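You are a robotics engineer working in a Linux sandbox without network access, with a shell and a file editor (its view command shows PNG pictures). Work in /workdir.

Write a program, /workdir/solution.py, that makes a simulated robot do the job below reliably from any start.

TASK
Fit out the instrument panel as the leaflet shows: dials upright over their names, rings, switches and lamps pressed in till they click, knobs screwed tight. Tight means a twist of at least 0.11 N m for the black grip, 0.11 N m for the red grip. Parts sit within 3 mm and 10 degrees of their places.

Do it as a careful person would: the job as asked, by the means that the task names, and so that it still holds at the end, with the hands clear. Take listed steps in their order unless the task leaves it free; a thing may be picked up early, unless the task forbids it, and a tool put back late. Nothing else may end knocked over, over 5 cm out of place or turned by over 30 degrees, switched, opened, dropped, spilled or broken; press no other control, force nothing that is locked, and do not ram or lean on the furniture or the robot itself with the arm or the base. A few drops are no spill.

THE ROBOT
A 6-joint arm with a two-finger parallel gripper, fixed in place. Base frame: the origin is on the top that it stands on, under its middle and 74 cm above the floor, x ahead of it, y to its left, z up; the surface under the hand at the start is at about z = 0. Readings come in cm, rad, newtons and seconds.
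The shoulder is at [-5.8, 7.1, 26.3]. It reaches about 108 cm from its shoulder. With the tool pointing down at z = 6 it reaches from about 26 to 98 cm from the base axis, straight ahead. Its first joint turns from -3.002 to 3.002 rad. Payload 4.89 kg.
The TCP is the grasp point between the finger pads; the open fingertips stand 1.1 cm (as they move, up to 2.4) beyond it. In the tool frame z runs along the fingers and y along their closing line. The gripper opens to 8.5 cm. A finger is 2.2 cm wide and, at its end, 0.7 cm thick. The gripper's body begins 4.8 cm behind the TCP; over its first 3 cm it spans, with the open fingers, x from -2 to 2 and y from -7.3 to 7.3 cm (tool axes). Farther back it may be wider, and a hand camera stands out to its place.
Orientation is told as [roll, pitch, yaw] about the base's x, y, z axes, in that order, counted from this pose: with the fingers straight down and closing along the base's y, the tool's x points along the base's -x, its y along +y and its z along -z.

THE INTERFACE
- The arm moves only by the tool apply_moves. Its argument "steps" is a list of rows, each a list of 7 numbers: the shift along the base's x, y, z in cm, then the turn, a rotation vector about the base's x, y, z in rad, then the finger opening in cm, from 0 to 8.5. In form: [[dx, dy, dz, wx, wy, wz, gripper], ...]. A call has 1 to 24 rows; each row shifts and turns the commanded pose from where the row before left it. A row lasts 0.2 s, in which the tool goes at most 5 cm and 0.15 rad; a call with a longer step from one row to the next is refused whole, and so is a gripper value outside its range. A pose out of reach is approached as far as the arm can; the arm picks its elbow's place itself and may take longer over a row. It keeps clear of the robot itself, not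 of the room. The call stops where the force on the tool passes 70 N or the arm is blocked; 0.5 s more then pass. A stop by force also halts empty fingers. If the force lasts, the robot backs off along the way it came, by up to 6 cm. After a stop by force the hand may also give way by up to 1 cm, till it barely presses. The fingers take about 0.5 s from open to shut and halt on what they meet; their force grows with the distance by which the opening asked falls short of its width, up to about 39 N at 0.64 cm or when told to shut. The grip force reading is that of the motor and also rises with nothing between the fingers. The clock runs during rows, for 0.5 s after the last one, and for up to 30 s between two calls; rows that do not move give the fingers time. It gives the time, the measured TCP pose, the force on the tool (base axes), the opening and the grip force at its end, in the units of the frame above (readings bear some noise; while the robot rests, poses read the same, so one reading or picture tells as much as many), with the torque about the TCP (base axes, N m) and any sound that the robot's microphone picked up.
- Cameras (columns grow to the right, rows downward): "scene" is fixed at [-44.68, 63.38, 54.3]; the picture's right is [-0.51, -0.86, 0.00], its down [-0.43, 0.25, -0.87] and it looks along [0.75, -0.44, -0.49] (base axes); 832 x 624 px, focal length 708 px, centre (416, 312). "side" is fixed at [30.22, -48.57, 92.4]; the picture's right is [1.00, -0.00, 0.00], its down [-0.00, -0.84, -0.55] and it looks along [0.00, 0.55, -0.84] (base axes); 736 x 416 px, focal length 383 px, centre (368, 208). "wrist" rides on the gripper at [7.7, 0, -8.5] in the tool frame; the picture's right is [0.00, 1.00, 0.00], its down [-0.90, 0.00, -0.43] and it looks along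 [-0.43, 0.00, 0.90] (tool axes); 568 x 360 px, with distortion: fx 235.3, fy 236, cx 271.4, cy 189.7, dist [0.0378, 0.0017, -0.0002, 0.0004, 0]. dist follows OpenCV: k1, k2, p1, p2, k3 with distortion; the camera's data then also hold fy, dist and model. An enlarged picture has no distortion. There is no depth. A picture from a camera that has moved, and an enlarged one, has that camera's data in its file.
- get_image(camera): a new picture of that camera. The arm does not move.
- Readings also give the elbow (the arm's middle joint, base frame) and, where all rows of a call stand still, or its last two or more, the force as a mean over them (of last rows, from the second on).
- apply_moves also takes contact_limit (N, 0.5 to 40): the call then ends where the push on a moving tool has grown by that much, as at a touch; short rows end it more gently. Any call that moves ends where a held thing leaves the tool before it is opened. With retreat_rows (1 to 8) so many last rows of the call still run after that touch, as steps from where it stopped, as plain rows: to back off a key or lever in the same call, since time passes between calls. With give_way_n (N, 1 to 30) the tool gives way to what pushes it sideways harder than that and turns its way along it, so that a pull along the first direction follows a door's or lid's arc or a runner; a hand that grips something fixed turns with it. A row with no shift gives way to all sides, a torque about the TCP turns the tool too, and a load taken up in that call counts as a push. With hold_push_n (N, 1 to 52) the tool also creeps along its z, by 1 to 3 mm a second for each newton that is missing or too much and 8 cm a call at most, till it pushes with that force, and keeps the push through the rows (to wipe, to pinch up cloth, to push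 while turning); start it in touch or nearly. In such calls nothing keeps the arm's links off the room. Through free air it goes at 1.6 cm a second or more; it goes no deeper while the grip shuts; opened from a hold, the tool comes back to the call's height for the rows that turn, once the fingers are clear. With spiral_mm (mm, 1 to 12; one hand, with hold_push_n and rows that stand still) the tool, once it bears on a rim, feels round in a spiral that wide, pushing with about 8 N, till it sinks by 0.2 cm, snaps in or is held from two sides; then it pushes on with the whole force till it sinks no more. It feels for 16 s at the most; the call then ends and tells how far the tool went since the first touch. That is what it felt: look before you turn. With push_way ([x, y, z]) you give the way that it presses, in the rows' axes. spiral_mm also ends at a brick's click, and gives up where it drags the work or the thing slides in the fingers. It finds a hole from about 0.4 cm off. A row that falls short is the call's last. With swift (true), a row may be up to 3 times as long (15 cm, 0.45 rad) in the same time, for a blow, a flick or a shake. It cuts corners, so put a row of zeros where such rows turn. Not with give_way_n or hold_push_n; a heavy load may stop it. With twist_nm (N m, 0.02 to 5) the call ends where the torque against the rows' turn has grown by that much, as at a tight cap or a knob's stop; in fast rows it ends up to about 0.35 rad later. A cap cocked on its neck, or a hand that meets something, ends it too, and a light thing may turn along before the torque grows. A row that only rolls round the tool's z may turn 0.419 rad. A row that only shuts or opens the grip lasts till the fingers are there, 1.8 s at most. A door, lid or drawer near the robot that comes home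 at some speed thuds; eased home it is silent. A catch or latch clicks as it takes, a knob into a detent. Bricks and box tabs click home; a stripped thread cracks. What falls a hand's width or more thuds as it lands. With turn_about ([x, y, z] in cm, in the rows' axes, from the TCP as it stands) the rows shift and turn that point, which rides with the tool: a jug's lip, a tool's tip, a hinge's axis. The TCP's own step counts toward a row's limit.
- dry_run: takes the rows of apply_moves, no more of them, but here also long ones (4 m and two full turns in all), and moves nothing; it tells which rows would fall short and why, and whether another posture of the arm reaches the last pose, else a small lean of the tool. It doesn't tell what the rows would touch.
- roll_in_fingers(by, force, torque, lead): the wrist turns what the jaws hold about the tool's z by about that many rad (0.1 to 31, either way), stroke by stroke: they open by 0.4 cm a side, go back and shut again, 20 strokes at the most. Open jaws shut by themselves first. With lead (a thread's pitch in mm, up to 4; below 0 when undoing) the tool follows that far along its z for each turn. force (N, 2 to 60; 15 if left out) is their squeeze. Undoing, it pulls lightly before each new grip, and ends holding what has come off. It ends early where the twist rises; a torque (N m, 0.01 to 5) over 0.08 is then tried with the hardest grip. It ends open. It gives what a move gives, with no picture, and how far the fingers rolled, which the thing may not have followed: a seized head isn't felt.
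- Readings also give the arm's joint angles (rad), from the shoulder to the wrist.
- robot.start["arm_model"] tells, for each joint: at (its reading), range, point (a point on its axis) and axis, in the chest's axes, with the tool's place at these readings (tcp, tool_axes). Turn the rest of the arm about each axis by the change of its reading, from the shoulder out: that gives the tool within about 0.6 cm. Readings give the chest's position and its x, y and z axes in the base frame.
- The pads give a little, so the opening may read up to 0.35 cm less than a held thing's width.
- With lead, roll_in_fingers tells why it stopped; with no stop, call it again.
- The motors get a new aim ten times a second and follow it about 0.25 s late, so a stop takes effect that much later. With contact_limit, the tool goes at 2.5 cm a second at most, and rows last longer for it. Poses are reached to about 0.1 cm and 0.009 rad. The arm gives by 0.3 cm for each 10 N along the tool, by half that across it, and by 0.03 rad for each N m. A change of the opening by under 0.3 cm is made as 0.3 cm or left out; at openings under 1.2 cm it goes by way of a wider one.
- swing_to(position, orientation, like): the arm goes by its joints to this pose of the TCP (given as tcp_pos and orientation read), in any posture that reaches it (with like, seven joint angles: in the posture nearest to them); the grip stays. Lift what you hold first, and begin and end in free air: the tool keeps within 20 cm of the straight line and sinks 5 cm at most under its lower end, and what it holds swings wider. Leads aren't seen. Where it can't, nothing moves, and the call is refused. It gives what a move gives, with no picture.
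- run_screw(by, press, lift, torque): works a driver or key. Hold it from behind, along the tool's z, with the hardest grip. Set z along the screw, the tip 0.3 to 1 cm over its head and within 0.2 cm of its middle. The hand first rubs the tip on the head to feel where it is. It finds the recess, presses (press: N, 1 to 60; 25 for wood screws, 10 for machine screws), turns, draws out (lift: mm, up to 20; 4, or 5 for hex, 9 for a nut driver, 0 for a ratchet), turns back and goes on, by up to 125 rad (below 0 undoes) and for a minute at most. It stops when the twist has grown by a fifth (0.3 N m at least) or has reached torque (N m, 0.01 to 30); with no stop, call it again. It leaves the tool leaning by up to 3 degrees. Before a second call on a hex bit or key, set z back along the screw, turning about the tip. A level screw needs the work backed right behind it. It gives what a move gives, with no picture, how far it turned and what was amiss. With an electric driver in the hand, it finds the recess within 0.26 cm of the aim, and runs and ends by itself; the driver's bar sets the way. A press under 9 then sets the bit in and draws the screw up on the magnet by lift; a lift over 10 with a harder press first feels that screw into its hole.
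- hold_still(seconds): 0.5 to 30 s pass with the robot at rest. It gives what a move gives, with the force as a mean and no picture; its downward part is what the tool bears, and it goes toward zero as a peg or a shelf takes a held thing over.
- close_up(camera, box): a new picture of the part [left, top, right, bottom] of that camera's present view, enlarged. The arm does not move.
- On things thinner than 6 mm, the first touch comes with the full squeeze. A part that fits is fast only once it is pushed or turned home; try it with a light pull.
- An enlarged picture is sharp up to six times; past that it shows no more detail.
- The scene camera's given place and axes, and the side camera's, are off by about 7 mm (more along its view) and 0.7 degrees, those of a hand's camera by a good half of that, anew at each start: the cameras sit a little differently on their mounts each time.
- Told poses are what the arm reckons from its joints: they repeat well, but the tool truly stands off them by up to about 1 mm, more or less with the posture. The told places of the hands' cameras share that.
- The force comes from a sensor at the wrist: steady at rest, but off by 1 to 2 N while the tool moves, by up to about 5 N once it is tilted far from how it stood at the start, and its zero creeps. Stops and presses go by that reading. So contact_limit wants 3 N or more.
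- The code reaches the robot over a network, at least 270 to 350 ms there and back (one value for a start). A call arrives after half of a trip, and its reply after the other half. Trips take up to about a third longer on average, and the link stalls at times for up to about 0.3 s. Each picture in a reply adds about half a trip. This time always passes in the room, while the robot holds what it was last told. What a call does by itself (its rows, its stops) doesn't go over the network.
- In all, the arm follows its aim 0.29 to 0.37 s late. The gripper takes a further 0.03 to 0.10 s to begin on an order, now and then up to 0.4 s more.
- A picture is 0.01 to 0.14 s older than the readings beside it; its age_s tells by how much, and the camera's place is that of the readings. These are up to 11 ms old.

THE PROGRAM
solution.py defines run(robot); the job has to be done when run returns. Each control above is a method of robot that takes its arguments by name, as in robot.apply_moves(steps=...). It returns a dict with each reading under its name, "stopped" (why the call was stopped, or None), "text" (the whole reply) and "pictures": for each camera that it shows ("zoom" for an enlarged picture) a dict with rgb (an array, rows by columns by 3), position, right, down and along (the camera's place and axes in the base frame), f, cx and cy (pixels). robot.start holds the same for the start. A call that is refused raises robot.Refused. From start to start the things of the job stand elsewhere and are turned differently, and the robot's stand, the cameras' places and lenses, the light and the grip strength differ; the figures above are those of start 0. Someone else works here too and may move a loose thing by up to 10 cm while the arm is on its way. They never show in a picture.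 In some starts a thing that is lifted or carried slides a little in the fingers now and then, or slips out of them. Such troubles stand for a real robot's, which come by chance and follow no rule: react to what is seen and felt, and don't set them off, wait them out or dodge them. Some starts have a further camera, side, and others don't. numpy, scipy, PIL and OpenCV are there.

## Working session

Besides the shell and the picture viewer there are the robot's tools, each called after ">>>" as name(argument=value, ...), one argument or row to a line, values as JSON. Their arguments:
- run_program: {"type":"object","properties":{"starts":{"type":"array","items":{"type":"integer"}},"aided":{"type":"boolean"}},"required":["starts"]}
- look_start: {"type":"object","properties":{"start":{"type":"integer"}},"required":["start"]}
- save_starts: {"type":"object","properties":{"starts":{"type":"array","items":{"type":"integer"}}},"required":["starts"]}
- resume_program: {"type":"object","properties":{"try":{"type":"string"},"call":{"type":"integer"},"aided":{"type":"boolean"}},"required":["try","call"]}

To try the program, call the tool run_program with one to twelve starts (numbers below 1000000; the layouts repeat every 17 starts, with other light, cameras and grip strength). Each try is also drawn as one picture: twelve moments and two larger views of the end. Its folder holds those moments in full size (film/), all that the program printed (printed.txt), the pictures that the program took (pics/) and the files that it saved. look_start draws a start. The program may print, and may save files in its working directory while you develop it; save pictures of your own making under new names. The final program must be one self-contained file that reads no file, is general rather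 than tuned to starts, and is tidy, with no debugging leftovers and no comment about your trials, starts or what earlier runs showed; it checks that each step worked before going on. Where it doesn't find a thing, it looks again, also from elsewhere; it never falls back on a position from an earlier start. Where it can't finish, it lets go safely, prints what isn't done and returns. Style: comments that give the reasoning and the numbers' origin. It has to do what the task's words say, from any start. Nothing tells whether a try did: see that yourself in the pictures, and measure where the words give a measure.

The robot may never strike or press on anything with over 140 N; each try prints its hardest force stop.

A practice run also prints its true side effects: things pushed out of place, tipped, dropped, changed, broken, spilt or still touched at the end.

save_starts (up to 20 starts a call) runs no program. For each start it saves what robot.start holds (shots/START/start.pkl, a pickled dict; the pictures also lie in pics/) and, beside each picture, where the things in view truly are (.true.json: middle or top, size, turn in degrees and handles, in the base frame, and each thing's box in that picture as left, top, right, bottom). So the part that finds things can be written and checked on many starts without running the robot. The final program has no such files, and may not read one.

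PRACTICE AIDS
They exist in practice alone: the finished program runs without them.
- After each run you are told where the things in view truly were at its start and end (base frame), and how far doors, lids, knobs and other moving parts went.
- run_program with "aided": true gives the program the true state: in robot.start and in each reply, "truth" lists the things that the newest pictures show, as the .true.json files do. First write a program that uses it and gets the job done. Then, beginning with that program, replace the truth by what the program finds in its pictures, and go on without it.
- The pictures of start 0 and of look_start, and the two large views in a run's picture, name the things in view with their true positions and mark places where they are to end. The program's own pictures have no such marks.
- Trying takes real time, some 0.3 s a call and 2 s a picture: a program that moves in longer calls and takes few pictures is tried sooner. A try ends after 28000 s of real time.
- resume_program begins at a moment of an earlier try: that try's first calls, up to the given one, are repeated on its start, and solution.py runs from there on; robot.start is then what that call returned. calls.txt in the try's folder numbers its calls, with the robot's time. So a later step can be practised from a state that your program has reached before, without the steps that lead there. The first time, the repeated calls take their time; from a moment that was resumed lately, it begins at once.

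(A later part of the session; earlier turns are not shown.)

```bash
cd /workdir && cat src/60_fitter.py
```

```text
# ---------------------------------------------------------------------------------------------
# Fetching and fitting
# ---------------------------------------------------------------------------------------------

# How each kind of part is handled, measured from pictures and by touch:
#   tips   the fingertips' height when it is picked up
#   rise   how much higher it stands in its seat
#   entry  how far it goes down into or onto its seat (a knob: before it is turned)
Handling = namedtuple("Handling", "tips rise entry")
HANDLING = {"gauge": Handling(2.36, 1.8, 2.1), "ring": Handling(0.4, 4.0, 1.3), "toggle": Handling(2.2, 1.9, 1.4),
            "lens": Handling(2.65, 1.9, 1.2), "key": Handling(2.8, 2.3, 1.4), "knob": Handling(0.3, 6.3, 0.6)}
# What clicks in is pressed from above with the fingertips: on the ring's band, or either side of the
# lever.  A dome takes one fingertip alone, since two that share its top chatter on it.  These are
# the opening, how far the hand stands aside, and the height of the pressed surface when home.
PRESSES = {"ring": (4.2, 0.0, 5.62), "toggle": (1.25, 0.0, 5.05), "lens": (1.3, 1.0, 5.75)}
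KEYED = ("gauge", "toggle", "key")      # these must keep their turn
HOVER = 1.6         # the last stop over a seat: room for a part that has slid down in the fingers
HOME = 0.3          # in its seat a part stands up to 0.25 cm high till it clicks; on a rim, 0.6 to 2.2
# Where a part is tried, along the tool's x and y: at its seat, at six places round it, and at its seat again.
# A chamfer draws it in from about 0.25 cm off.  The fingers centre it along y, so x comes first.
PROBES = [(0, 0), *(0.33 * unit(np.radians([0, 180, 60, 240, 120, 300]))), (0, 0)]
FEEL, CREEP = 0.25, 0.13    # cm a row where a touch is possible, and where it is sure: the impact grows with the speed
ALL_ROUND = np.arange(24) * np.pi / 12
LEANS = (0.0, 0.2, -0.2, 0.35, -0.35, 0.5, -0.5, 0.65, -0.65, 0.8, -0.8, 0.95)
MARGINS = (1.3, 1.0, 0.6)   # the hand's room to stand and leaflet: less only for a part that is hemmed in
# What to put up with, in rising order: a swing to the wrist's other posture, a leaning hand, setting a
# part down to grip it anew, and a swing with the part in hand, which takes it 30 cm high.
SWING_COST, LEAN_COST, REGRIP_COST, LOADED_SWING_COST = 1.0, 2.5, 4.5, 9.0
Way = namedtuple("Way", "cost pose back posture gap part", defaults=[None])


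def measure(view, part, white):
    """Fits one expected part."""
    if part.kind == "gauge":        # in its seat, a ring may cover the dial's edge
        return fit_gauge(view, part.xy, part.z, 1.95 if part.z else 2.4)
    if part.kind == "ring":
        return fit_ring(view, part.xy, part.z)
    return fit_outline(view, part, white, turns=(-0.15, 0.0, 0.15))


def askew(seen, part, degrees):
    """A seat leaves a part no room to shift, but one that stands high on the rim looks 0.7 cm off and more."""
    return (seen.name != part.name or abs(wrap(seen.angle - part.angle)) > np.radians(degrees)
            or np.linalg.norm(seen.xy - part.xy) > 0.6)


def headings_for(part):
    """The jaws close square to a part's axis, and on the flats of toggle and key."""
    if part.kind in ("toggle", "key") or part.endwise:
        return np.arctan2(*part.R[1::-1, part.across]) + np.array([0.5, -0.5]) * np.pi
    headings = np.arctan2(*part.R[1::-1, 2]) + ALL_ROUND
    return headings[abs(unit(headings + np.pi / 2) @ part.R[:2, 2]) < 0.13]


def tips_drop(width, lean):
    """How far the fingertips' lowest corner is below the TCP."""
    return tip_reach(width) * np.cos(lean) + 1.1 * abs(np.sin(lean))


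def grasp_pose(part, heading, lean=0.0):
    """The pose whose fingertips reach 0.7 cm below the place where the part is best held, but stay off
    what it lies on.  A leaning finger has a corner lowest, and bears best with that corner under the place."""
    place = part.hold if part.endwise else part.placed(np.array([0, 0, HANDLING[part.kind].tips + 0.7]))
    p = place - Pose((0, 0, 0), heading, lean).R @ [-1.1 * np.clip(lean / 0.8, -1, 1), 0, tip_reach(part.width)]
    return Pose(at_height(p, max(place[2] - 0.7, part.foot + 0.2) + tips_drop(part.width, lean)), heading, lean)


def righted(part, grasp):
    """A fallen part and the grasp on it, as they are once the hand's lean has turned it upright.  The
    hand turns it by 1.8 rad at the most, so one that is upside down only gets onto its side."""
    if not part.fallen or part.endwise:
        return part, grasp
    tip, z = np.arctan2(part.R[:2, 2] @ unit(grasp.heading), part.R[2, 2]), part.z
    if abs(tip) > 1.9:
        tip, z = tip - np.sign(tip) * np.pi / 2, part.middle[2] - part.width / 2
    turn = Rotation.from_rotvec(-tip * grasp.R[:, 1])
    return (Part(part.name, part.xy, grasp.heading + (1 - part.across) * np.pi / 2, part.score, z),
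            Pose(part.middle + turn.apply(grasp.p - part.middle), grasp.heading, grasp.lean - tip))


def carried(grasp, part, xy, turn, z=0.0):
    """The tool's pose that takes a part, gripped at `grasp`, to another place, turn and height.  If the
    fingers reach below where a stem begins, they stay that much higher and the part drops the rest."""
    width, (part, grasp) = part.width, righted(part, grasp)
    lowest = RACK_TOP * (part.kind in ON_RACKS) + 0.1 + tips_drop(width, grasp.lean)
    p = at_height(xy + turn2(turn) @ (grasp.p[:2] - part.xy), z + max(grasp.p[2] - part.z, lowest))
    return Pose(p, grasp.heading + turn, grasp.lean)


def stands_up(part, grasp):
    """Whether the hand can stand a part on the bench: it has no stem, and the lean stays within bounds."""
    return part.kind not in ON_RACKS and not part.endwise and min(LEANS) <= righted(part, grasp)[1].lean <= max(LEANS)


def on_bench(grasp, part, xy, turn):
    """The tool's pose that puts a part on the bench: upright if it can, else as it lay."""
    if stands_up(part, grasp):
        return carried(grasp, part, xy, turn)
    p = at_height(xy + turn2(turn) @ (grasp.p[:2] - part.xy), grasp.p[2] - part.foot)
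    return Pose(p, grasp.heading + turn, grasp.lean)


def passes_by(part, shifts, solids, room):
    """Whether a part that is moved by these shifts keeps `room` to each thing, or as much as it has now."""
    swept = part.body + np.array(shifts)[:, None]
    return all(solid.distance(swept).min() > min(room, solid.distance(part.body).min() - 0.1) for solid in solids)


class Fitter:
    def __init__(self, robot):
        self.arm = Arm(robot)
        self.kin, self.mover = self.arm.kin, Mover(self.arm)
        self.bench = Bench(self.arm, self.mover)
        self.held = None        # the part in the hand, as it stood when it was gripped
        self.taken = None       # the way by which it was taken, with the tool's pose at the grip
        self.tried = []         # the grips tried in this step
        self.astray = None      # a part that was let go in its seat, till it has passed its check
        self.lost = None        # the name of a part that may have fallen, and where to look first

    # --- Choosing ways -------------------------------------------------------------------------

    def ways(self, pose, gaps, solids, height, plumb=None, part=None, margin=MARGINS[0]):
        """The ways to come down to a pose from `height` above it, in either posture, and to go back up
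        with a `part`.  Down to `plumb` above it, a leaning hand may come along its fingers.  The cost counts
        the joints' travel, and things that stand within 0.8 cm beside the fingers."""
        up, back = np.array([0.0, 0.0, 1.0]), -pose.R[:, 2]
        for posture in (USUAL, FLIPPED):
            joints = self.kin.allows(pose, posture, 0.03)
            if joints is None:
                continue
            for straight in (height, 3.0, plumb) if plumb and pose.lean else (height,):
                path = [pose.shifted(straight * up), pose.shifted(straight * up + (height - straight) / back[2] * back)]
                steps = between(pose, path[0], 4) + between(*path, 6)
                skin = np.r_[self.mover.skin(steps, gaps[0]), self.mover.skin(path[1:], OPEN)]
                if (all(self.kin.allows(step, posture, 0.03) is not None for step in path)
                        and clearance(skin, self.mover.solids) > margin
                        and (part is None or passes_by(part, [at.p - pose.p for at in steps], solids, margin / 3))):
                    break
            else:
                continue
            moving = 0.08 * abs(joints - self.arm.reading["joint angles"]).max()
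            for choice, gap in enumerate(gaps):
                skin = hand_points(gap) @ pose.R.T + pose.p
                body = skin[hand_points(gap)[:, 2] < -6]    # its points lie far enough apart to miss a stud
                if (clearance(skin, solids) > 0.05 and skin[:, 2].min() > 0.1
                        and clearance(body, self.bench.studs) > margin - 0.3):
                    room = np.array([solid.distance(skin + 0.6 * up).min() for solid in solids])
                    yield Way(moving + 0.5 * choice + 4 * (np.maximum(0.8 - room, 0) ** 2).sum(),
                              pose, path, posture, gap)

    def go_above(self, ways, gap=None):
        """Goes to the top of the cheapest way that the robot's dry run passes all along, also 4 mm
        nearer to its base, which leaves room to correct the aim.  Returns that way, or None."""
        ways, swing = list(ways), SWING_COST if self.held is None else LOADED_SWING_COST
        for _ in range(min(len(ways), 60)):
            way = ways.pop(np.argmin([way.cost + swing * (way.posture != self.arm.posture) for way in ways]))
            inward = at_height(-0.4 * unit(self.kin.bearing(way.pose.p)), 0.0)
            then = [way.back[0], way.pose] + [pose.shifted(inward) for pose in (way.pose, *way.back)]
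            if self.mover.reach(way.back[-1], way.posture, gap, then):
                return way
        return None

    def around_seat(self, seat, but=None):
        return [solid for solid in self.bench.obstacles(but) if -0.3 < solid.distance(at_height(seat, 4.0)) < 22]

    def ways_to_seat(self, part, grasp, seat):
        """The ways to bring a part, gripped at `grasp`, to its seat.  Only an upright hand turns a knob,
        and a fallen part that can stand on the bench gets a proper grip there first."""
        if (part.kind == "knob" and grasp.lean) or (part.fallen and part.kind not in ON_RACKS) or part.endwise:
            return []
        how, solids = HANDLING[part.kind], self.around_seat(seat, part)
        turns = ALL_ROUND - grasp.heading
        if part.kind in KEYED:
            turns = self.bench.panel.angle - righted(part, grasp)[0].angle + np.pi * np.arange(1 + part.fallen)
        return [way for turn in turns for way in self.ways(carried(grasp, part, seat, turn, how.rise),
                                                           [part.width + 0.9], solids, how.entry + HOVER)]

    def ways_to_pick(self, part, seat, leans, margin):
        """The ways to pick a part up, with the cost of getting it into its seat."""
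        solids = [solid for solid in self.bench.obstacles(but=part) if solid.distance(part.middle) < 22]
        gaps, height, onward = [part.width + 1.3, part.width + 0.7], OVER_ALL + 0.3 - part.foot, {}
        plumb = 3.0 if part.kind in ON_RACKS or part.z else 0.5     # a stem has to be drawn out straight
        for lean in leans:
            for heading in headings_for(part):
                for way in self.ways(grasp_pose(part, heading, lean), gaps, solids, height, plumb, part, margin):
                    key = (heading * (part.kind in KEYED or part.fallen), lean)
                    if key not in onward:
                        onward[key] = self.ways_to_seat(part, way.pose, seat)
                    later = [to.cost + LOADED_SWING_COST * (to.posture != way.posture) for to in onward[key]]
                    if stands_up(part, way.pose):
                        later.append(REGRIP_COST)
                    elif part.fallen:       # it can at least be moved to where the hand has room to lean
                        later.append(3 * REGRIP_COST)
                    if later:
                        leaning = LEAN_COST * (lean != 0) + 3 * (lean ** 2 + righted(part, way.pose)[1].lean ** 2)
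                        yield way._replace(cost=way.cost + leaning + min(later) + 3 * (part.score < SURE[part.kind]),
                                           part=part)

    # --- Picking up ----------------------------------------------------------------------------

    def close_look(self, part):
        around = at_height(level_grid(part.xy, part.radius + 1.0, part.radius + 1.0), part.middle[2])
        return measure(self.arm.look(around), part, self.bench.white)

    def holds(self, part):
        return abs(self.arm.width - part.width) < 0.3

    def go_to_pick(self, parts, seat):
        """Goes over the handiest of the parts.  The hand leans only where an upright one doesn't get at
        any: close to the arm's base, or at the end of its reach.  Grips that have failed cost more.  Returns
        the way, or None."""
        for leans, limit, margin in [(LEANS[:1], LEAN_COST + 1, MARGINS[0])] + [(LEANS, np.inf, m) for m in MARGINS]:
            ways = [way._replace(cost=way.cost + sum(2.0 for pose in self.tried
                                                     if np.linalg.norm(pose.p - way.pose.p) < 2
                                                     and abs(wrap(pose.heading - way.pose.heading)) < 0.8))
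                    for part in parts for way in self.ways_to_pick(part, seat, leans, margin)]
            way = self.go_above((way for way in ways if way.cost < limit), OPEN)
            if way is not None:
                self.tried.append(way.pose)
                return way
        return None

    def pick(self, name, seat):
        """Picks up a part of this name.  Things may have been moved since they were last seen, so
        the grip is aimed by pictures from right above, and planned anew if they differ."""
        near = None
        for _ in range(8):
            if not self.bench.search([name], near):
                self.lost = name, self.bench.panel.origin if near is None else near
                raise Trouble("it was not found")
            parts = self.bench.named(name)
            if name not in ("bezel ring", "toggle"):
                parts = [max(parts, key=lambda part: part.score)]
            way = self.go_to_pick(parts, seat)
            if way is None:     # the part, or what seems to be in the way, may have been misread
                near = parts[0].xy
                self.bench.forget_around(near)
                continue
            part = way.part
            near = part.xy
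            self.bench.look()
            seen = self.close_look(next((new for new in self.bench.named(name)
                                         if np.linalg.norm(new.xy - near) < 2), part))
            self.bench.forget(part)
< truncated lines 247-320 >
...e told that they have lost it."""
        for _ in range(3):
            if self.arm.go(self.arm.pose.at(z)):
                return
        raise Trouble("the hand cannot rise")

    def touch_down(self, z, push=5):
        """Creeps straight down to a height at most; True if the tool met something with that push.  A
        stop with the arm blocked elsewhere is no touch to push on from."""
        through = self.arm.go(self.arm.pose.at(z), step=CREEP, contact_limit=push, rest=0)
        return not through and "blocked" not in self.arm.reading["text"]

    def ease(self):
        """Gives way to the push on the tool, down to about 3 N, so that nothing jumps when the jaws open."""
        push = self.arm.force
        if np.linalg.norm(push) > 4:
            self.arm.go(self.arm.pose.shifted(GIVE * push * (1 - 3 / np.linalg.norm(push))))

    def caught(self):
        """Whether the held part is held from both sides.  A move of 3 mm to either side meets with
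        over 9 N in all in a seat, and with 4 N of friction at most on a rim."""
        arm = self.arm
        pose, pushes = arm.pose, []
        for side in (1, -1):
            arm.go(pose.shifted(0.3 * side * pose.R[:, 1]), step=CREEP, rest=2)
            pushes.append(-side * arm.force @ pose.R[:, 1])
        arm.go(pose)
        return sum(pushes) > 7

    def work_in(self, home, spiral):
        """Takes a part that has stopped high over its seat's chamfer with a firmer touch, or on to the hole
        with a spiral; True if it is in.  One that stays high though it is held from both sides has slid down
        in the fingers."""
        arm, kind = self.arm, self.held.kind
        overlap = SHAPES[kind][:, 2].max() - HANDLING[kind].tips    # it cannot have slid further than this
        if not self.touch_down(home - 0.6, 12):
            return False
        if spiral and arm.p[2] > home + HOME and self.holds(self.held):
            arm.rows(arm.still(5), hold_push_n=10, push_way=[0, 0, -1], spiral_mm=5)
            self.ease()
        high = arm.p[2] - home
        return self.holds(self.held) and (high < HOME or (high < overlap + 0.25 and self.caught()))

    def insert(self, way, insist=True):
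        """Lowers the held part from the top of a way into a seat.  If it stays on the rim, it is lifted and
        tried all round.  The spiral comes last, since a part that is dragged under load can catch with a
        hard jolt; it would tip a ring, and it is the only way for knob and key, whose holes have no chamfer
        to speak of.  Without `insist` the part has to go right in."""
        arm, kind, home = self.arm, self.held.kind, way.pose.p[2]
        hover = way.pose.at(home + HANDLING[kind].entry + HOVER)
        probes = PROBES if insist and kind not in ("knob", "key") else PROBES[:1]
        arm.heard = ""
        for count, probe in enumerate(probes, 1):
            arm.settle(hover.shifted(at_height(turn2(hover.heading) @ probe, 0.0)))
            met = self.touch_down(home - 0.6) and self.holds(self.held)
            inside = met and arm.p[2] < home + HOME
            if met and insist and not inside:
                inside = self.work_in(home, spiral=count == len(probes) and kind != "ring")
            if inside or self.clicked():    # a part that snaps home may leave the fingers with that
                return self.ease()
            self.rise(hover.p[2])
            if not met or not self.holds(self.held):
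                break
        raise Trouble("it did not go into its seat")

    def lay(self, way, part):
        """Comes down a way till the held part rests, and leaves it there as `part`.  One that had fallen
        may settle any way up, and so may one that touches early, having tipped in the fingers."""
        self.arm.go(way.back[0], way.pose.shifted([0, 0, -0.6]), step=CREEP, contact_limit=5, rest=0)
        early = self.arm.p[2] - way.pose.p[2]
        if early < HOVER + part.radius:
            if self.held.fallen or early > HOVER:
                self.lost = part.name, part.xy
            else:
                self.bench.parts.append(part)
            self.let_go(way.gap)
        self.back_out(way.back)

    def put_on_bench(self):
        """Puts the held part on a free spot that an upright hand comes down to in either posture.  One
        that had fallen gets room for a leaning hand."""
        part, grasp = self.held, self.taken.pose
        solids = self.bench.obstacles()
        spots = self.bench.panel.to_base(level_grid((0, -8), (46, 14), 2.0).reshape(-1, 2))
        room = np.min([solid.distance(at_height(spots, 1.0)) for solid in solids], axis=0) - part.radius
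        costs = np.linalg.norm(spots - self.arm.p[:2], axis=1) + 10 * np.maximum((12 if part.fallen else 5) - room, 0)
        gaps = [part.width + 1.0]
        handy = (spot for spot in spots[np.argsort(costs)]
                 if all(self.kin.allows(Pose(at_height(spot, z), self.kin.bearing(spot) + 1.2), posture, 0.1)
                        is not None for posture in (USUAL, FLIPPED) for z in (2.0, 15.0)))
        for spot in islice(handy, 12):
            way = self.go_above(way for turn in ALL_ROUND[::2]
                                for way in self.ways(on_bench(grasp, part, spot, turn), gaps, solids, OVER_ALL + 0.3))
            if way is not None:
                self.lay(way, Part(part.name, spot, part.angle + way.pose.heading - grasp.heading, part.score))
            if self.held is None:
                return

    def put_back(self):
        """Puts the held part back where it was taken from."""
        part, way = self.held, self.taken
        if not self.mover.reach(way.back[-1], way.posture):
            return
        if part.fallen or (part.kind not in ON_RACKS and not part.z):
            return self.lay(way, part)
        self.arm.go(way.back[0])
        self.insert(way)
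        self.let_go(way.gap)
        if part.z:
            self.astray = part
        else:
            self.bench.parts.append(part)
        self.back_out(way.back)

    def put_away(self):
        """Frees the hand.  A part with a stem stands only in its rack."""
        if not self.holds(self.held):
            self.lost = self.held.name, self.arm.p[:2]
            self.let_go(self.arm.width)
        if self.held is not None and (self.held.kind not in ON_RACKS or self.held.fallen):
            self.put_on_bench()
        if self.held is not None:
            self.put_back()
        if self.held is not None:
            raise Trouble("there is no place to set it down")

    # --- Fitting -------------------------------------------------------------------------------

    def clicked(self):
        return re.search(r"heard:.*(snap|click)", self.arm.heard) is not None

    def press(self, part):
        """Presses a seated part from above, harder and harder, till it clicks."""
        arm = self.arm
        gap, aside, top = PRESSES[part.kind]
        # A toggle's head leaves room beside its lever only along its long side.
        headings = part.angle + np.array([0, np.pi]) if part.kind == "toggle" else arm.pose.heading + ALL_ROUND
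        poses = [Pose(at_height(part.xy + side * aside * unit(heading + np.pi / 2), top + tip_reach(gap)), heading)
                 for heading in headings for side in ((1, -1) if aside else (0,))]
        # The arm gives outwards under load, which a single finger bears best if it is the inner one.
        way = self.go_above((way._replace(cost=way.cost - 0.4 * self.kin.radius(pose.p)) for pose in poses
                             for way in self.ways(pose, [gap], self.around_seat(part.xy), 3.5)), gap)
        if way is None:
            raise Trouble("there is no way to press it")
        if abs(arm.width - gap) > 0.3:
            arm.jaws(gap)
        arm.settle(way.pose.shifted([0, 0, 1.2]))
        # Unclicked, a part stands up to 0.25 cm high; whatever is met much sooner is not to be forced.
        if self.touch_down(way.pose.p[2] - 0.4) and arm.p[2] < way.pose.p[2] + 0.8:
            for force in (24, 37, 50):      # push fits take 45 N at the most
                if not self.clicked():
                    arm.rows(arm.still(6), hold_push_n=force)
        self.rise(way.back[-1].p[2])
        if not self.clicked():
            raise Trouble("it did not click")

    def roll(self, by, torque=0.22):
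        """Turns a knob along its thread (M6, pitch 1 mm), up to twice the twist that the task asks
        for.  Returns how far, and why it stopped."""
        reply = self.arm.call("roll_in_fingers", by=by, force=15, torque=torque, lead=1.0 if by > 0 else -1.0)
        self.arm.resync()
        self.arm.gap = 0.0 if "still held" in reply["text"] else self.arm.width
        rolled = re.search(r"fingers rolled: ([-\d.]+)", reply["text"])
        return abs(float(rolled.group(1))) if rolled else 0.0, "".join(re.findall(r"stopped:.*", reply["text"]))

    def screw(self, way):
        """Turns a knob down its stud.  The stud has six turns of thread; a knob that is tight before
        four is cross-threaded, and is taken off again."""
        arm, rolled, why = self.arm, 0.0, ""
        slid = arm.p[2] - way.pose.p[2]
        if abs(slid) > HOME:    # after one turn the jaws are open, and can take the knob at its proper depth
            rolled, why = self.roll(2 * np.pi)
            arm.go(arm.pose.shifted([0, 0, -slid]), step=CREEP, contact_limit=5)
        while not why and rolled < 60:
            more, why = self.roll(24)
            rolled += max(more, 1.0)
        tight = "rose to the torque" in why and rolled > 25
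        if tight or "still held" not in self.roll(-31, 0.3)[1]:
            self.let_go(way.gap)
        self.rise(way.back[-1].p[2] + 1.0)
        if not tight:
            raise Trouble("it did not get tight")

    def seen_in_seat(self, part):
        """Looks at a part in its seat; in glare or shade also from other sides, and takes the best look."""
        looks = [self.close_look(part)]
        for turn in (0.0, 1.6, -1.6):
            if (looks[-1].score < SURE[part.kind]
                    and self.bench.go_over_panel(self.bench.panel.from_base(part.xy), 13, turn)):
                looks.append(self.close_look(part))
        best = max(looks, key=lambda seen: seen.score)
        return best if best.score > 0.7 * SURE[part.kind] else None

    def inspect(self, part):
        """A part that has been let go must be within half the turn allowed."""
        self.astray = self.seen_in_seat(part)
        if self.astray is None:
            self.lost = part.name, part.xy
            raise Trouble("it is not to be seen in its seat")
        if askew(self.astray, part, 5):
            raise Trouble("it sits askew")

    def check_dial(self, seat):
        """A ring that rubs on its way down may turn the dial.  Then it comes off again, and the dial's
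        step is taken up anew, from a look at the bare dial.  A ring that has tipped and lies across
        the dial has to be found first."""
        dial = min(self.bench.fitted, key=lambda part: np.linalg.norm(part.xy - seat))
        seen = self.seen_in_seat(dial)
        if seen is not None and askew(seen, dial, 7):
            self.retake(seat)
            if self.held is None:
                raise Trouble("it is not in its seat")
            self.put_away()
            self.bench.fitted.remove(dial)
            self.bench.left.insert(0, (dial.name, self.bench.left[0][1]))
            self.inspect(dial)
            raise Trouble("it turned its dial")

    def retake(self, seat):
        """Grips the part that was let go in its seat, if it is still there."""
        way = self.go_to_pick([self.astray], seat)
        if way is None:
            raise Trouble("there is no way to take it out again")
        if not self.grip(self.astray, way.pose, way):
            self.astray, self.lost = None, (self.astray.name, seat)

    def bring(self, name, seat):
        """Gets a part of this name over its seat, and returns the way down."""
        for _ in range(6):
            if self.held is None and self.astray is not None:
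                self.retake(seat)
            if self.held is None and self.lost is not None:
                self.recover(seat)
            if self.held is None:
                self.pick(name, seat)
            if self.held.name == name:
                way = self.go_above(way for way in self.ways_to_seat(self.held, self.taken.pose, seat)
                                    if way.posture == self.arm.posture or self.held.kind in ON_RACKS)
                if way is not None and self.holds(self.held):
                    return way
            self.put_away()
        raise Trouble("its seat is out of reach")

    def fit(self, name, seat, again):
        """A ring that meets its dial has most likely slid in the fingers, and a push would tip it.  So it
        is only pushed once a new grip has been tried."""
        way = self.bring(name, seat)
        part = Part(name, seat, self.bench.panel.angle, self.held.score, HANDLING[self.held.kind].rise)
        self.insert(way, insist=again or part.kind != "ring")
        if part.kind == "knob":
            self.screw(way)
        else:
            self.astray = part
            self.let_go(way.gap)
            self.rise(OVER_ALL + 1.5)
            if part.kind not in PRESSES:
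                self.inspect(part)
            elif not self.clicked():
                if part.kind == "ring":
                    self.check_dial(seat)
                self.press(part)
        self.astray, self.tried = None, []
        self.bench.fitted.append(part)

    def work(self):
        """Does the steps in their order, with four tries for each.  After a trouble the part is gripped
        anew, which also mends a grip gone askew."""
        troubles = []
        while self.bench.left:
            name, seat = step = self.bench.left[0]
            try:
                self.fit(name, self.bench.panel.to_base(seat), again=step in troubles)
                self.bench.left.pop(0)
            except Trouble:
                troubles.append(step)
                if troubles.count(step) == 4:
                    raise
                if self.held is not None:
                    with suppress(Trouble):
                        self.put_away()

    def withdraw(self):
        """Ends with an empty hand, well over the panel."""
        with suppress(Trouble):
            if self.held is not None:
                self.put_away()
        with suppress(Trouble):
            if self.held is not None:
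                height = self.arm.p[2]
                self.arm.go(self.arm.pose.at(0.0), step=FEEL, contact_limit=5)
                self.let_go(self.arm.width + 1.0)
                self.rise(height)
            for posture in (self.arm.posture, USUAL) if self.bench.panel is not None else ():
                if any(self.bench.go_over_panel((0, 0), 20, turn, posture) for turn in ALL_ROUND[::3]):
                    break
```

```bash
cd /workdir && cat src/20_arm.py src/70_job.py
```

```text
# ---------------------------------------------------------------------------------------------
# The arm
# ---------------------------------------------------------------------------------------------

OPEN = 8.5
ROW_SHIFT, ROW_TURN, ROWS = 4.6, 0.14, 24   # a little under the interface's limits for a row
USUAL, FLIPPED = 1, -1                      # the wrist's two postures: the sign of its middle joint
GIVE = np.array([0.015, 0.015, 0.03])       # cm that an upright tool yields to a newton, as stated
MAST = (-8.0, -17.0)                        # the mast on the robot's own stand
PARTS_TOP = 7.6                             # of all parts, loose or fitted, the knobs end highest
# What the readings may be off by, with the sizes that are stated for it: the hand camera's place and
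# turn in its own axes, then the zeros of the four joints between the first and the last.
ERROR_SIZES = np.array([0.4] * 3 + [0.007] * 3 + [0.003] * 4)


def tip_reach(gap):
    """How far the fingertips stand beyond the TCP, as felt by touching the bench."""
    return float(np.interp(gap, [0, 1.8, 3.0, 5.0, 6.5, 8.5], [2.35, 2.35, 2.28, 2.0, 1.7, 1.08]))


class Kinematics:
    """Closed-form joint angles, with the lengths taken from the robot's own arm model."""

    def __init__(self, start):
        model = start["arm_model"]
        chest = np.array(start["chest position"])
        point, axis = np.array(model["point"]) + chest, np.array(model["axis"])
        side = axis[1]

        def length(a, b):
            d = point[b] - point[a]
            return np.linalg.norm(d - side * (d @ side))

        self.shoulder = point[0]
        self.upper, self.fore = length(1, 3), length(3, 4)
        self.offset = (point[5] - point[0]) @ side
        self.wrist, self.hand = abs(axis[5:7] @ (np.array(model["tcp"]) + chest - point[5]))
        self.low, self.high = np.array(model["range"]).T
        self.tall = []      # solids high enough for the forearm and the wrist to meet

    def radius(self, p):
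        return float(np.linalg.norm(p[:2] - self.shoulder[:2]))

    def bearing(self, p):
        return float(np.arctan2(p[1] - self.shoulder[1], p[0] - self.shoulder[0]))

    def joints(self, pose, posture):
        """The seven joint readings for a pose, or None if the links cannot span it."""
        along = pose.R[:, 2]
        centre = pose.p - self.hand * along
        if self.radius(centre) <= self.offset:
            return None
        q1 = self.bearing(centre) - np.arcsin(self.offset / self.radius(centre))
        out, side = at_height(unit(q1), 0.0), at_height(unit(q1 + np.pi / 2), 0.0)
        link = posture * np.cross(along, side)
        link /= np.linalg.norm(link) + 1e-9
        end = centre - self.wrist * link - self.shoulder
        x, z = end @ out, end[2]
        cos3 = (x * x + z * z - self.upper ** 2 - self.fore ** 2) / (2 * self.upper * self.fore)
        if abs(cos3) > 1:
            return None
        q3 = np.arccos(cos3)
        q2 = np.arctan2(x, z) - np.arctan2(self.fore * np.sin(q3), self.upper + self.fore * cos3)
        middle = (self.low[4] + self.high[4]) / 2
        q4 = middle + wrap(q2 + q3 - np.arctan2(-link[2], link @ out) - middle)
        q5 = np.arctan2(along @ np.cross(side, link), along @ side)
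        q6 = np.arctan2(-pose.R[:, 0] @ np.cross(along, link), -pose.R[:, 0] @ link)
        return np.array([q1, q2, 0.0, q3, q4, q5, q6])

    def place(self, q):
        """TCP and tool axes for joint readings."""
        out, side = at_height(unit(q[0]), 0.0), at_height(unit(q[0] + np.pi / 2), 0.0)
        up = np.array([0.0, 0.0, 1.0])
        pitch = q[1] + q[3] - q[4]
        link = out * np.cos(pitch) - up * np.sin(pitch)
        along = side * np.cos(q[5]) + np.cross(side, link) * np.sin(q[5])
        x = -link * np.cos(q[6]) - np.cross(along, link) * np.sin(q[6])
        p = (self.shoulder + self.upper * (out * np.sin(q[1]) + up * np.cos(q[1]))
             + self.fore * (out * np.sin(q[1] + q[3]) + up * np.cos(q[1] + q[3]))
             + self.offset * side + self.wrist * link + self.hand * along)
        return p, np.stack([x, np.cross(along, x), along], 1)

    def stands_off(self, q, errors):
        """The level shift and the turn that take the tool from its told pose to its true one."""
        (p, R), (true_p, true_R) = self.place(q), self.place(q + np.insert(errors[6:], [0, 1, 4], 0.0))
        return at_height(true_p - p, 0.0), true_R @ R.T

    def allows(self, pose, posture, spare=0.0):
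        """Joint readings if the pose is within the joints' ranges, with the arm off itself and the room.

        By dry runs, the forearm meets the shoulder once the elbow is bent beyond 2.79 rad, and
        the wrist does once its centre is within 19 to 20 cm of the first axis.  An elbow of at
        least 0.25 rad leaves some stretch for small corrections."""
        q = self.joints(pose, posture)
        if q is None or not 0.25 + spare <= q[3] <= 2.77 - spare / 4:
            return None
        if self.radius(pose.p - self.hand * pose.R[:, 2]) < 20.0 + 4 * spare:
            return None
        margin = np.array([0.05, 0.05, 0.0, 0.0, 0.04, 0.05, 0.13]) + spare * np.array([1, 1, 0, 0, 0.3, 1, 1])
        if ((q < self.low + margin) | (q > self.high - margin)).any():
            return None
        out, side, up = turn3(q[0]).T
        elbow = self.shoulder + self.upper * (out * np.sin(q[1]) + up * np.cos(q[1]))
        # Leaning back, the upper arm (radius 6.5) may meet the mast (radius 3.5) on the stand.
        upper = np.linspace(self.shoulder, elbow, 5)[:, None] + np.array([0.0, 7.0, 14.0])[:, None] * side
        if np.linalg.norm(upper[..., :2] - MAST, axis=-1).min() < 10.5:
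            return None
        # The forearm's end and the wrist (radius 5.5) are level with the top of the leaflet when the hand
        # is low, and with a hand that leans far they come down to the parts.
        fore = out * np.sin(q[1] + q[3]) + up * np.cos(q[1] + q[3])
        across = np.array([-3.0, 2.0, 8.0, self.offset])[:, None] * side
        wrist = elbow + self.fore * fore + np.r_[across, [-7 * fore, -14 * fore]]
        room = min([wrist[:, 2].min() - PARTS_TOP] + [solid.distance(wrist).min() for solid in self.tall])
        return q if room > 6.5 + 8 * spare else None


class HandView(View):
    """A picture from the hand camera, taken as the arm stands now."""

    def __init__(self, picture, arm):
        super().__init__(picture)
        self.kin, self.joints, self.gap = arm.kin, np.array(arm.reading["joint angles"]), arm.width
        self.told_c, self.told_R = self.c, self.R
        self.tool_R = self.R @ arm.camera_axes.T
        self.tool_p = self.c - self.tool_R @ arm.camera_at
        self.correct(arm.errors)

    def correct(self, errors):
        self.shift, turn = self.kin.stands_off(self.joints, errors)
        self.c = self.tool_p + self.shift + turn @ (self.told_c + self.told_R @ errors[:3] - self.tool_p)
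        self.R = turn @ self.told_R @ Rotation.from_rotvec(errors[3:6]).as_matrix()
        return self

    @cached_property
    def hand(self):
        """The pixels that the fingers and the gripper's body take up."""
        mask = np.zeros(self.rgb.shape[:2], np.uint8)
        reach, half = tip_reach(self.gap), self.gap / 2
        pad = [(x, y, z) for x in (-1.15, 1.15) for y in (half - 0.03, half + 1.45) for z in (reach + 0.05, reach - 4)]
        link = [(x, y, z) for x in (-2, 2) for y, z in ((half, reach - 3.7), (half + 3.3, reach - 4), (7, -7), (0, -7))]
        body = [(x, y, z) for x in (-2.1, 2.1) for y in (0, 4) for z in (-4.6, -7)]
        for corners in (pad, link, body):
            for side in (1, -1):
                uv = self.project(np.array(corners) * [1, side, 1] @ self.tool_R.T + self.tool_p + self.shift)
                cv2.fillConvexPoly(mask, cv2.convexHull(np.clip(uv, -9e3, 9e3).round().astype(np.int32)), 255)
        return mask

    def in_sight(self, points):
        return super().in_sight(points) & (sample(self.hand, self.project(points)) == 0)


class Arm:
    """Moves the tool to absolute poses and keeps the latest readings."""

    def __init__(self, robot):
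        self.robot, self.reading = robot, robot.start
        self.kin = Kinematics(robot.start)
        self.gap = min(OPEN, robot.start["finger_gap"])
        self.errors, self.shift = np.zeros(len(ERROR_SIZES)), np.zeros(3)
        self.aim_p, self.aim_R = self.p, self.R
        self.heard = ""
        camera = View(robot.start["pictures"]["wrist"])
        self.camera_at = self.R.T @ (camera.c - self.p)
        self.camera_axes = self.R.T @ camera.R

    @property
    def p(self):
        return np.array(self.reading["tcp_pos"], float) + self.shift

    @property
    def R(self):
        return tool_axes(self.reading["orientation"])

    @property
    def force(self):
        return np.array(self.reading.get("mean force", self.reading["contact_force"]), float)

    @property
    def width(self):
        return self.reading["finger_gap"]

    @property
    def posture(self):
        return USUAL if self.reading["joint angles"][5] > 0 else FLIPPED

    @property
    def pose(self):
        """The commanded pose."""
        heading = np.arctan2(-self.aim_R[0, 1], self.aim_R[1, 1])
        lean = np.arctan2(self.aim_R[2, 0], -self.aim_R[2, 2])
        return Pose(self.aim_p, heading, lean)

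    def ask(self, name, **arguments):
        try:
            return getattr(self.robot, name)(**arguments)
        except self.robot.Refused as refusal:
            raise Trouble(f"{name} was refused ({refusal})") from None

    def call(self, name, **arguments):
        reply = self.ask(name, **arguments)
        self.reading = reply
        self.heard += reply["text"]
        self.correct(self.errors)
        return reply

    def correct(self, errors):
        """Counts the measured and the commanded place from where the tool truly stands."""
        shift, _ = self.kin.stands_off(np.array(self.reading["joint angles"]), errors)
        self.aim_p = self.aim_p + shift - self.shift
        self.errors, self.shift = errors, shift

    def resync(self):
        self.aim_p, self.aim_R = self.p, self.R

    def rows(self, rows, **options):
        """Runs rows of any number; True if they all ran as asked.

        Rows count from the commanded pose, which the replies don't tell, so it is tracked here.
        Under load it lies beyond the measured one by the arm's give.  A reading in free air that is
        off by more than the arm's accuracy resets it."""
        for first in range(0, len(rows), ROWS):
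            part = np.array(rows[first:first + ROWS], float)
            before = self.aim_p
            reply = self.call("apply_moves", steps=part.tolist(), **options)
            self.gap = part[-1, 6]
            self.aim_p = self.aim_p + part[:, :3].sum(0)
            for row in part:
                self.aim_R = Rotation.from_rotvec(row[3:6]).as_matrix() @ self.aim_R
            if "on the row's line" in reply["text"] and not part[:, 3:6].any() and part[:, :3].any():
                way = (self.aim_p - before) / np.linalg.norm(self.aim_p - before)
                self.aim_p = before + way * ((self.p - before) @ way)
            elif reply["stopped"] or "out of reach" in reply["text"]:
                self.resync()
            elif "hold_push_n" in options:
                self.aim_p = self.p - [0, 0, GIVE[2] * self.force[2]]
            elif np.linalg.norm(self.force) < 3 and not part[-1, :6].any():
                if np.linalg.norm(self.p - self.aim_p) > 0.16:
                    self.aim_p = self.p
                if Rotation.from_matrix(self.R @ self.aim_R.T).magnitude() > 0.016:
                    self.aim_R = self.R
            if reply["stopped"] or "out of reach" in reply["text"]:
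                return False
        return True

    def in_reach(self, route, then=(), gap=None):
        """Asks the robot whether it can follow a route, thinned out to fit one call, and then more poses."""
        picks = np.unique(np.linspace(len(route) - 1, 0, min(len(route), ROWS - len(then))).round().astype(int))
        rows, p, R = [], self.aim_p, self.aim_R
        for pose in [route[i] for i in picks] + list(then):
            rows.append([*(pose.p - p), *Rotation.from_matrix(pose.R @ R.T).as_rotvec(),
                         self.gap if gap is None else gap])
            p, R = pose.p, pose.R
        return "fall short" not in self.ask("dry_run", steps=np.array(rows).tolist())["text"]

    def rows_through(self, poses, gap=None, step=ROW_SHIFT):
        """Rows from the commanded pose through the given poses, each leg a straight line."""
        gap = self.gap if gap is None else gap
        rows, p, R = [], self.aim_p, self.aim_R
        for pose in poses:
            shift, turn = pose.p - p, Rotation.from_matrix(pose.R @ R.T).as_rotvec()
            count = int(max(1, np.ceil(np.linalg.norm(shift) / step), np.ceil(np.linalg.norm(turn) / ROW_TURN)))
            rows += [[*(shift / count), *(turn / count), gap]] * count
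            p, R = pose.p, pose.R
        return rows

    def still(self, count=1, gap=None):
        return [[0, 0, 0, 0, 0, 0, self.gap if gap is None else gap]] * count

    def go(self, *poses, gap=None, step=ROW_SHIFT, rest=1, **options):
        return self.rows(self.rows_through(poses, gap, step) + self.still(rest, gap), **options)

    def jaws(self, gap, gently=False):
        """Gently, they shut in steps just over the gripper's least of 0.3 cm, and so meet a thing slowly."""
        steps = np.arange(gap + 0.35, self.gap - 0.3, 0.35)[::-1] if gently else []
        self.rows([row for step in steps for row in self.still(1, step)] + self.still(3, gap))

    def settle(self, pose, within=0.035):
        """Goes to a pose close by, and takes out what the joints' friction leaves over."""
        self.go(pose)
        for _ in range(2):
            miss = pose.p - self.p
            if not within < np.linalg.norm(miss[:2]) < 0.5:
                break
            self.rows([[miss[0], miss[1], 0, 0, 0, 0, self.gap]] + self.still())

    def view_from(self, pose):
        """The hand camera as it would stand at a pose, without a picture."""
        right, down, along = (pose.R @ self.camera_axes).T
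        return HandView(dict(self.robot.start["pictures"]["wrist"],
                             position=pose.p - self.shift + pose.R @ self.camera_at,
                             right=right, down=down, along=along), self)

    def look(self, around=None):
        """A picture from the hand camera; enlarged to hold the given points, if any."""
        if around is None:
            return HandView(self.ask("get_image", camera="wrist")["pictures"]["wrist"], self)
        whole = self.view_from(self.pose)
        uv = np.clip(whole.project(around).reshape(-1, 2), 0, whole.size)
        # The picture keeps its shape, and gains no detail past six times.
        half = whole.size * np.clip((np.ptp(uv, axis=0) / whole.size).max(), 1 / 6, 0.9) / 2
        middle = np.clip((uv.min(0) + uv.max(0)) / 2, half, whole.size - half)
        box = [int(round(v)) for v in (*(middle - half), *(middle + half))]
        return HandView(self.ask("close_up", camera="wrist", box=box)["pictures"]["zoom"], self)


# ---------------------------------------------------------------------------------------------
# The job
# ---------------------------------------------------------------------------------------------

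def run(robot):
    fitter = Fitter(robot)
    bench = fitter.bench
    try:
        bench.find_panel()
        bench.search(bench.wanted)
        fitter.work()
    except Trouble as trouble:
        print(f"Stopped at the {bench.wanted[0]}: {trouble}.")
    finally:
        fitter.withdraw()
        print("Not fitted: " + ", ".join(bench.wanted) + "." if bench.left else "The panel is fitted out.")
```

>>> run_program(
  starts=[13215],
)

```text
start 13215: the program ran to its end; ended at 1355 s after 619 calls; force stops 0; side effects: none; picture: runs/066_start13215/film.png
truly, at the start (base frame, cm): fuel gauge middle [43.3, 19.5, 1.7], turned -54.0 degrees; speed gauge middle [20.5, 19.5, 1.7], turned -141.0 degrees; horizon gauge middle [35.3, 26.7, 1.7], turned -88.0 degrees; altitude gauge middle [12.0, 36.1, 1.7], turned -64.0 degrees; engine gauge middle [24.7, 28.1, 1.7], turned -92.0 degrees; starter key middle [43.5, -32.0, 2.6], turned -90.0 degrees; bezel ring middle [16.8, -12.3, 0.8], turned -92.0 degrees; bezel ring middle [19.5, -22.3, 0.8], turned -56.0 degrees; bezel ring middle [12.6, -34.1, 0.8], turned -93.0 degrees; bezel ring middle [43.9, -17.3, 0.8], turned -99.0 degrees; bezel ring middle [35.1, -34.8, 0.8], turned -53.0 degrees; toggle middle [43.5, 36.5, 2.6], turned -90.0 degrees; toggle middle [43.5, 32.0, 2.6], turned -90.0 degrees; toggle middle [43.5, 27.5, 2.6], turned -90.0 degrees; red lens middle [43.5, -36.5, 2.4], turned -90.0 degrees; green lens middle [43.5, -27.5, 2.4], turned -90.0 degrees
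truly, at the end (base frame, cm): fuel gauge middle [33.6, 13.7, 3.5], turned -90.0 degrees; speed gauge middle [39.5, 7.8, 3.5], turned -89.0 degrees; horizon gauge middle [40.7, 0.0, 3.5], turned -90.0 degrees; altitude gauge middle [39.5, -7.8, 3.5], turned -89.0 degrees; engine gauge middle [33.7, -13.7, 3.5], turned -90.0 degrees; starter key middle [33.5, 0.0, 4.9], turned -90.0 degrees; bezel ring middle [33.7, -13.7, 4.8], turned -62.0 degrees; bezel ring middle [40.7, 0.0, 4.8], turned 4.0 degrees; bezel ring middle [39.5, -7.8, 4.8], turned 27.0 degrees; bezel ring middle [33.7, 13.7, 4.8], turned -84.0 degrees; bezel ring middle [39.5, 7.8, 4.8], turned -38.0 degrees; toggle middle [28.5, 0.0, 4.5], turned -90.0 degrees; toggle middle [28.5, -4.5, 4.5], turned -90.0 degrees; toggle middle [28.5, 4.5, 4.5], turned -90.0 degrees; red lens middle [33.5, 4.5, 4.3], turned -60.0 degrees; green lens middle [33.5, -4.5, 4.3], turned -105.0 degrees
The panel is fitted out.
```

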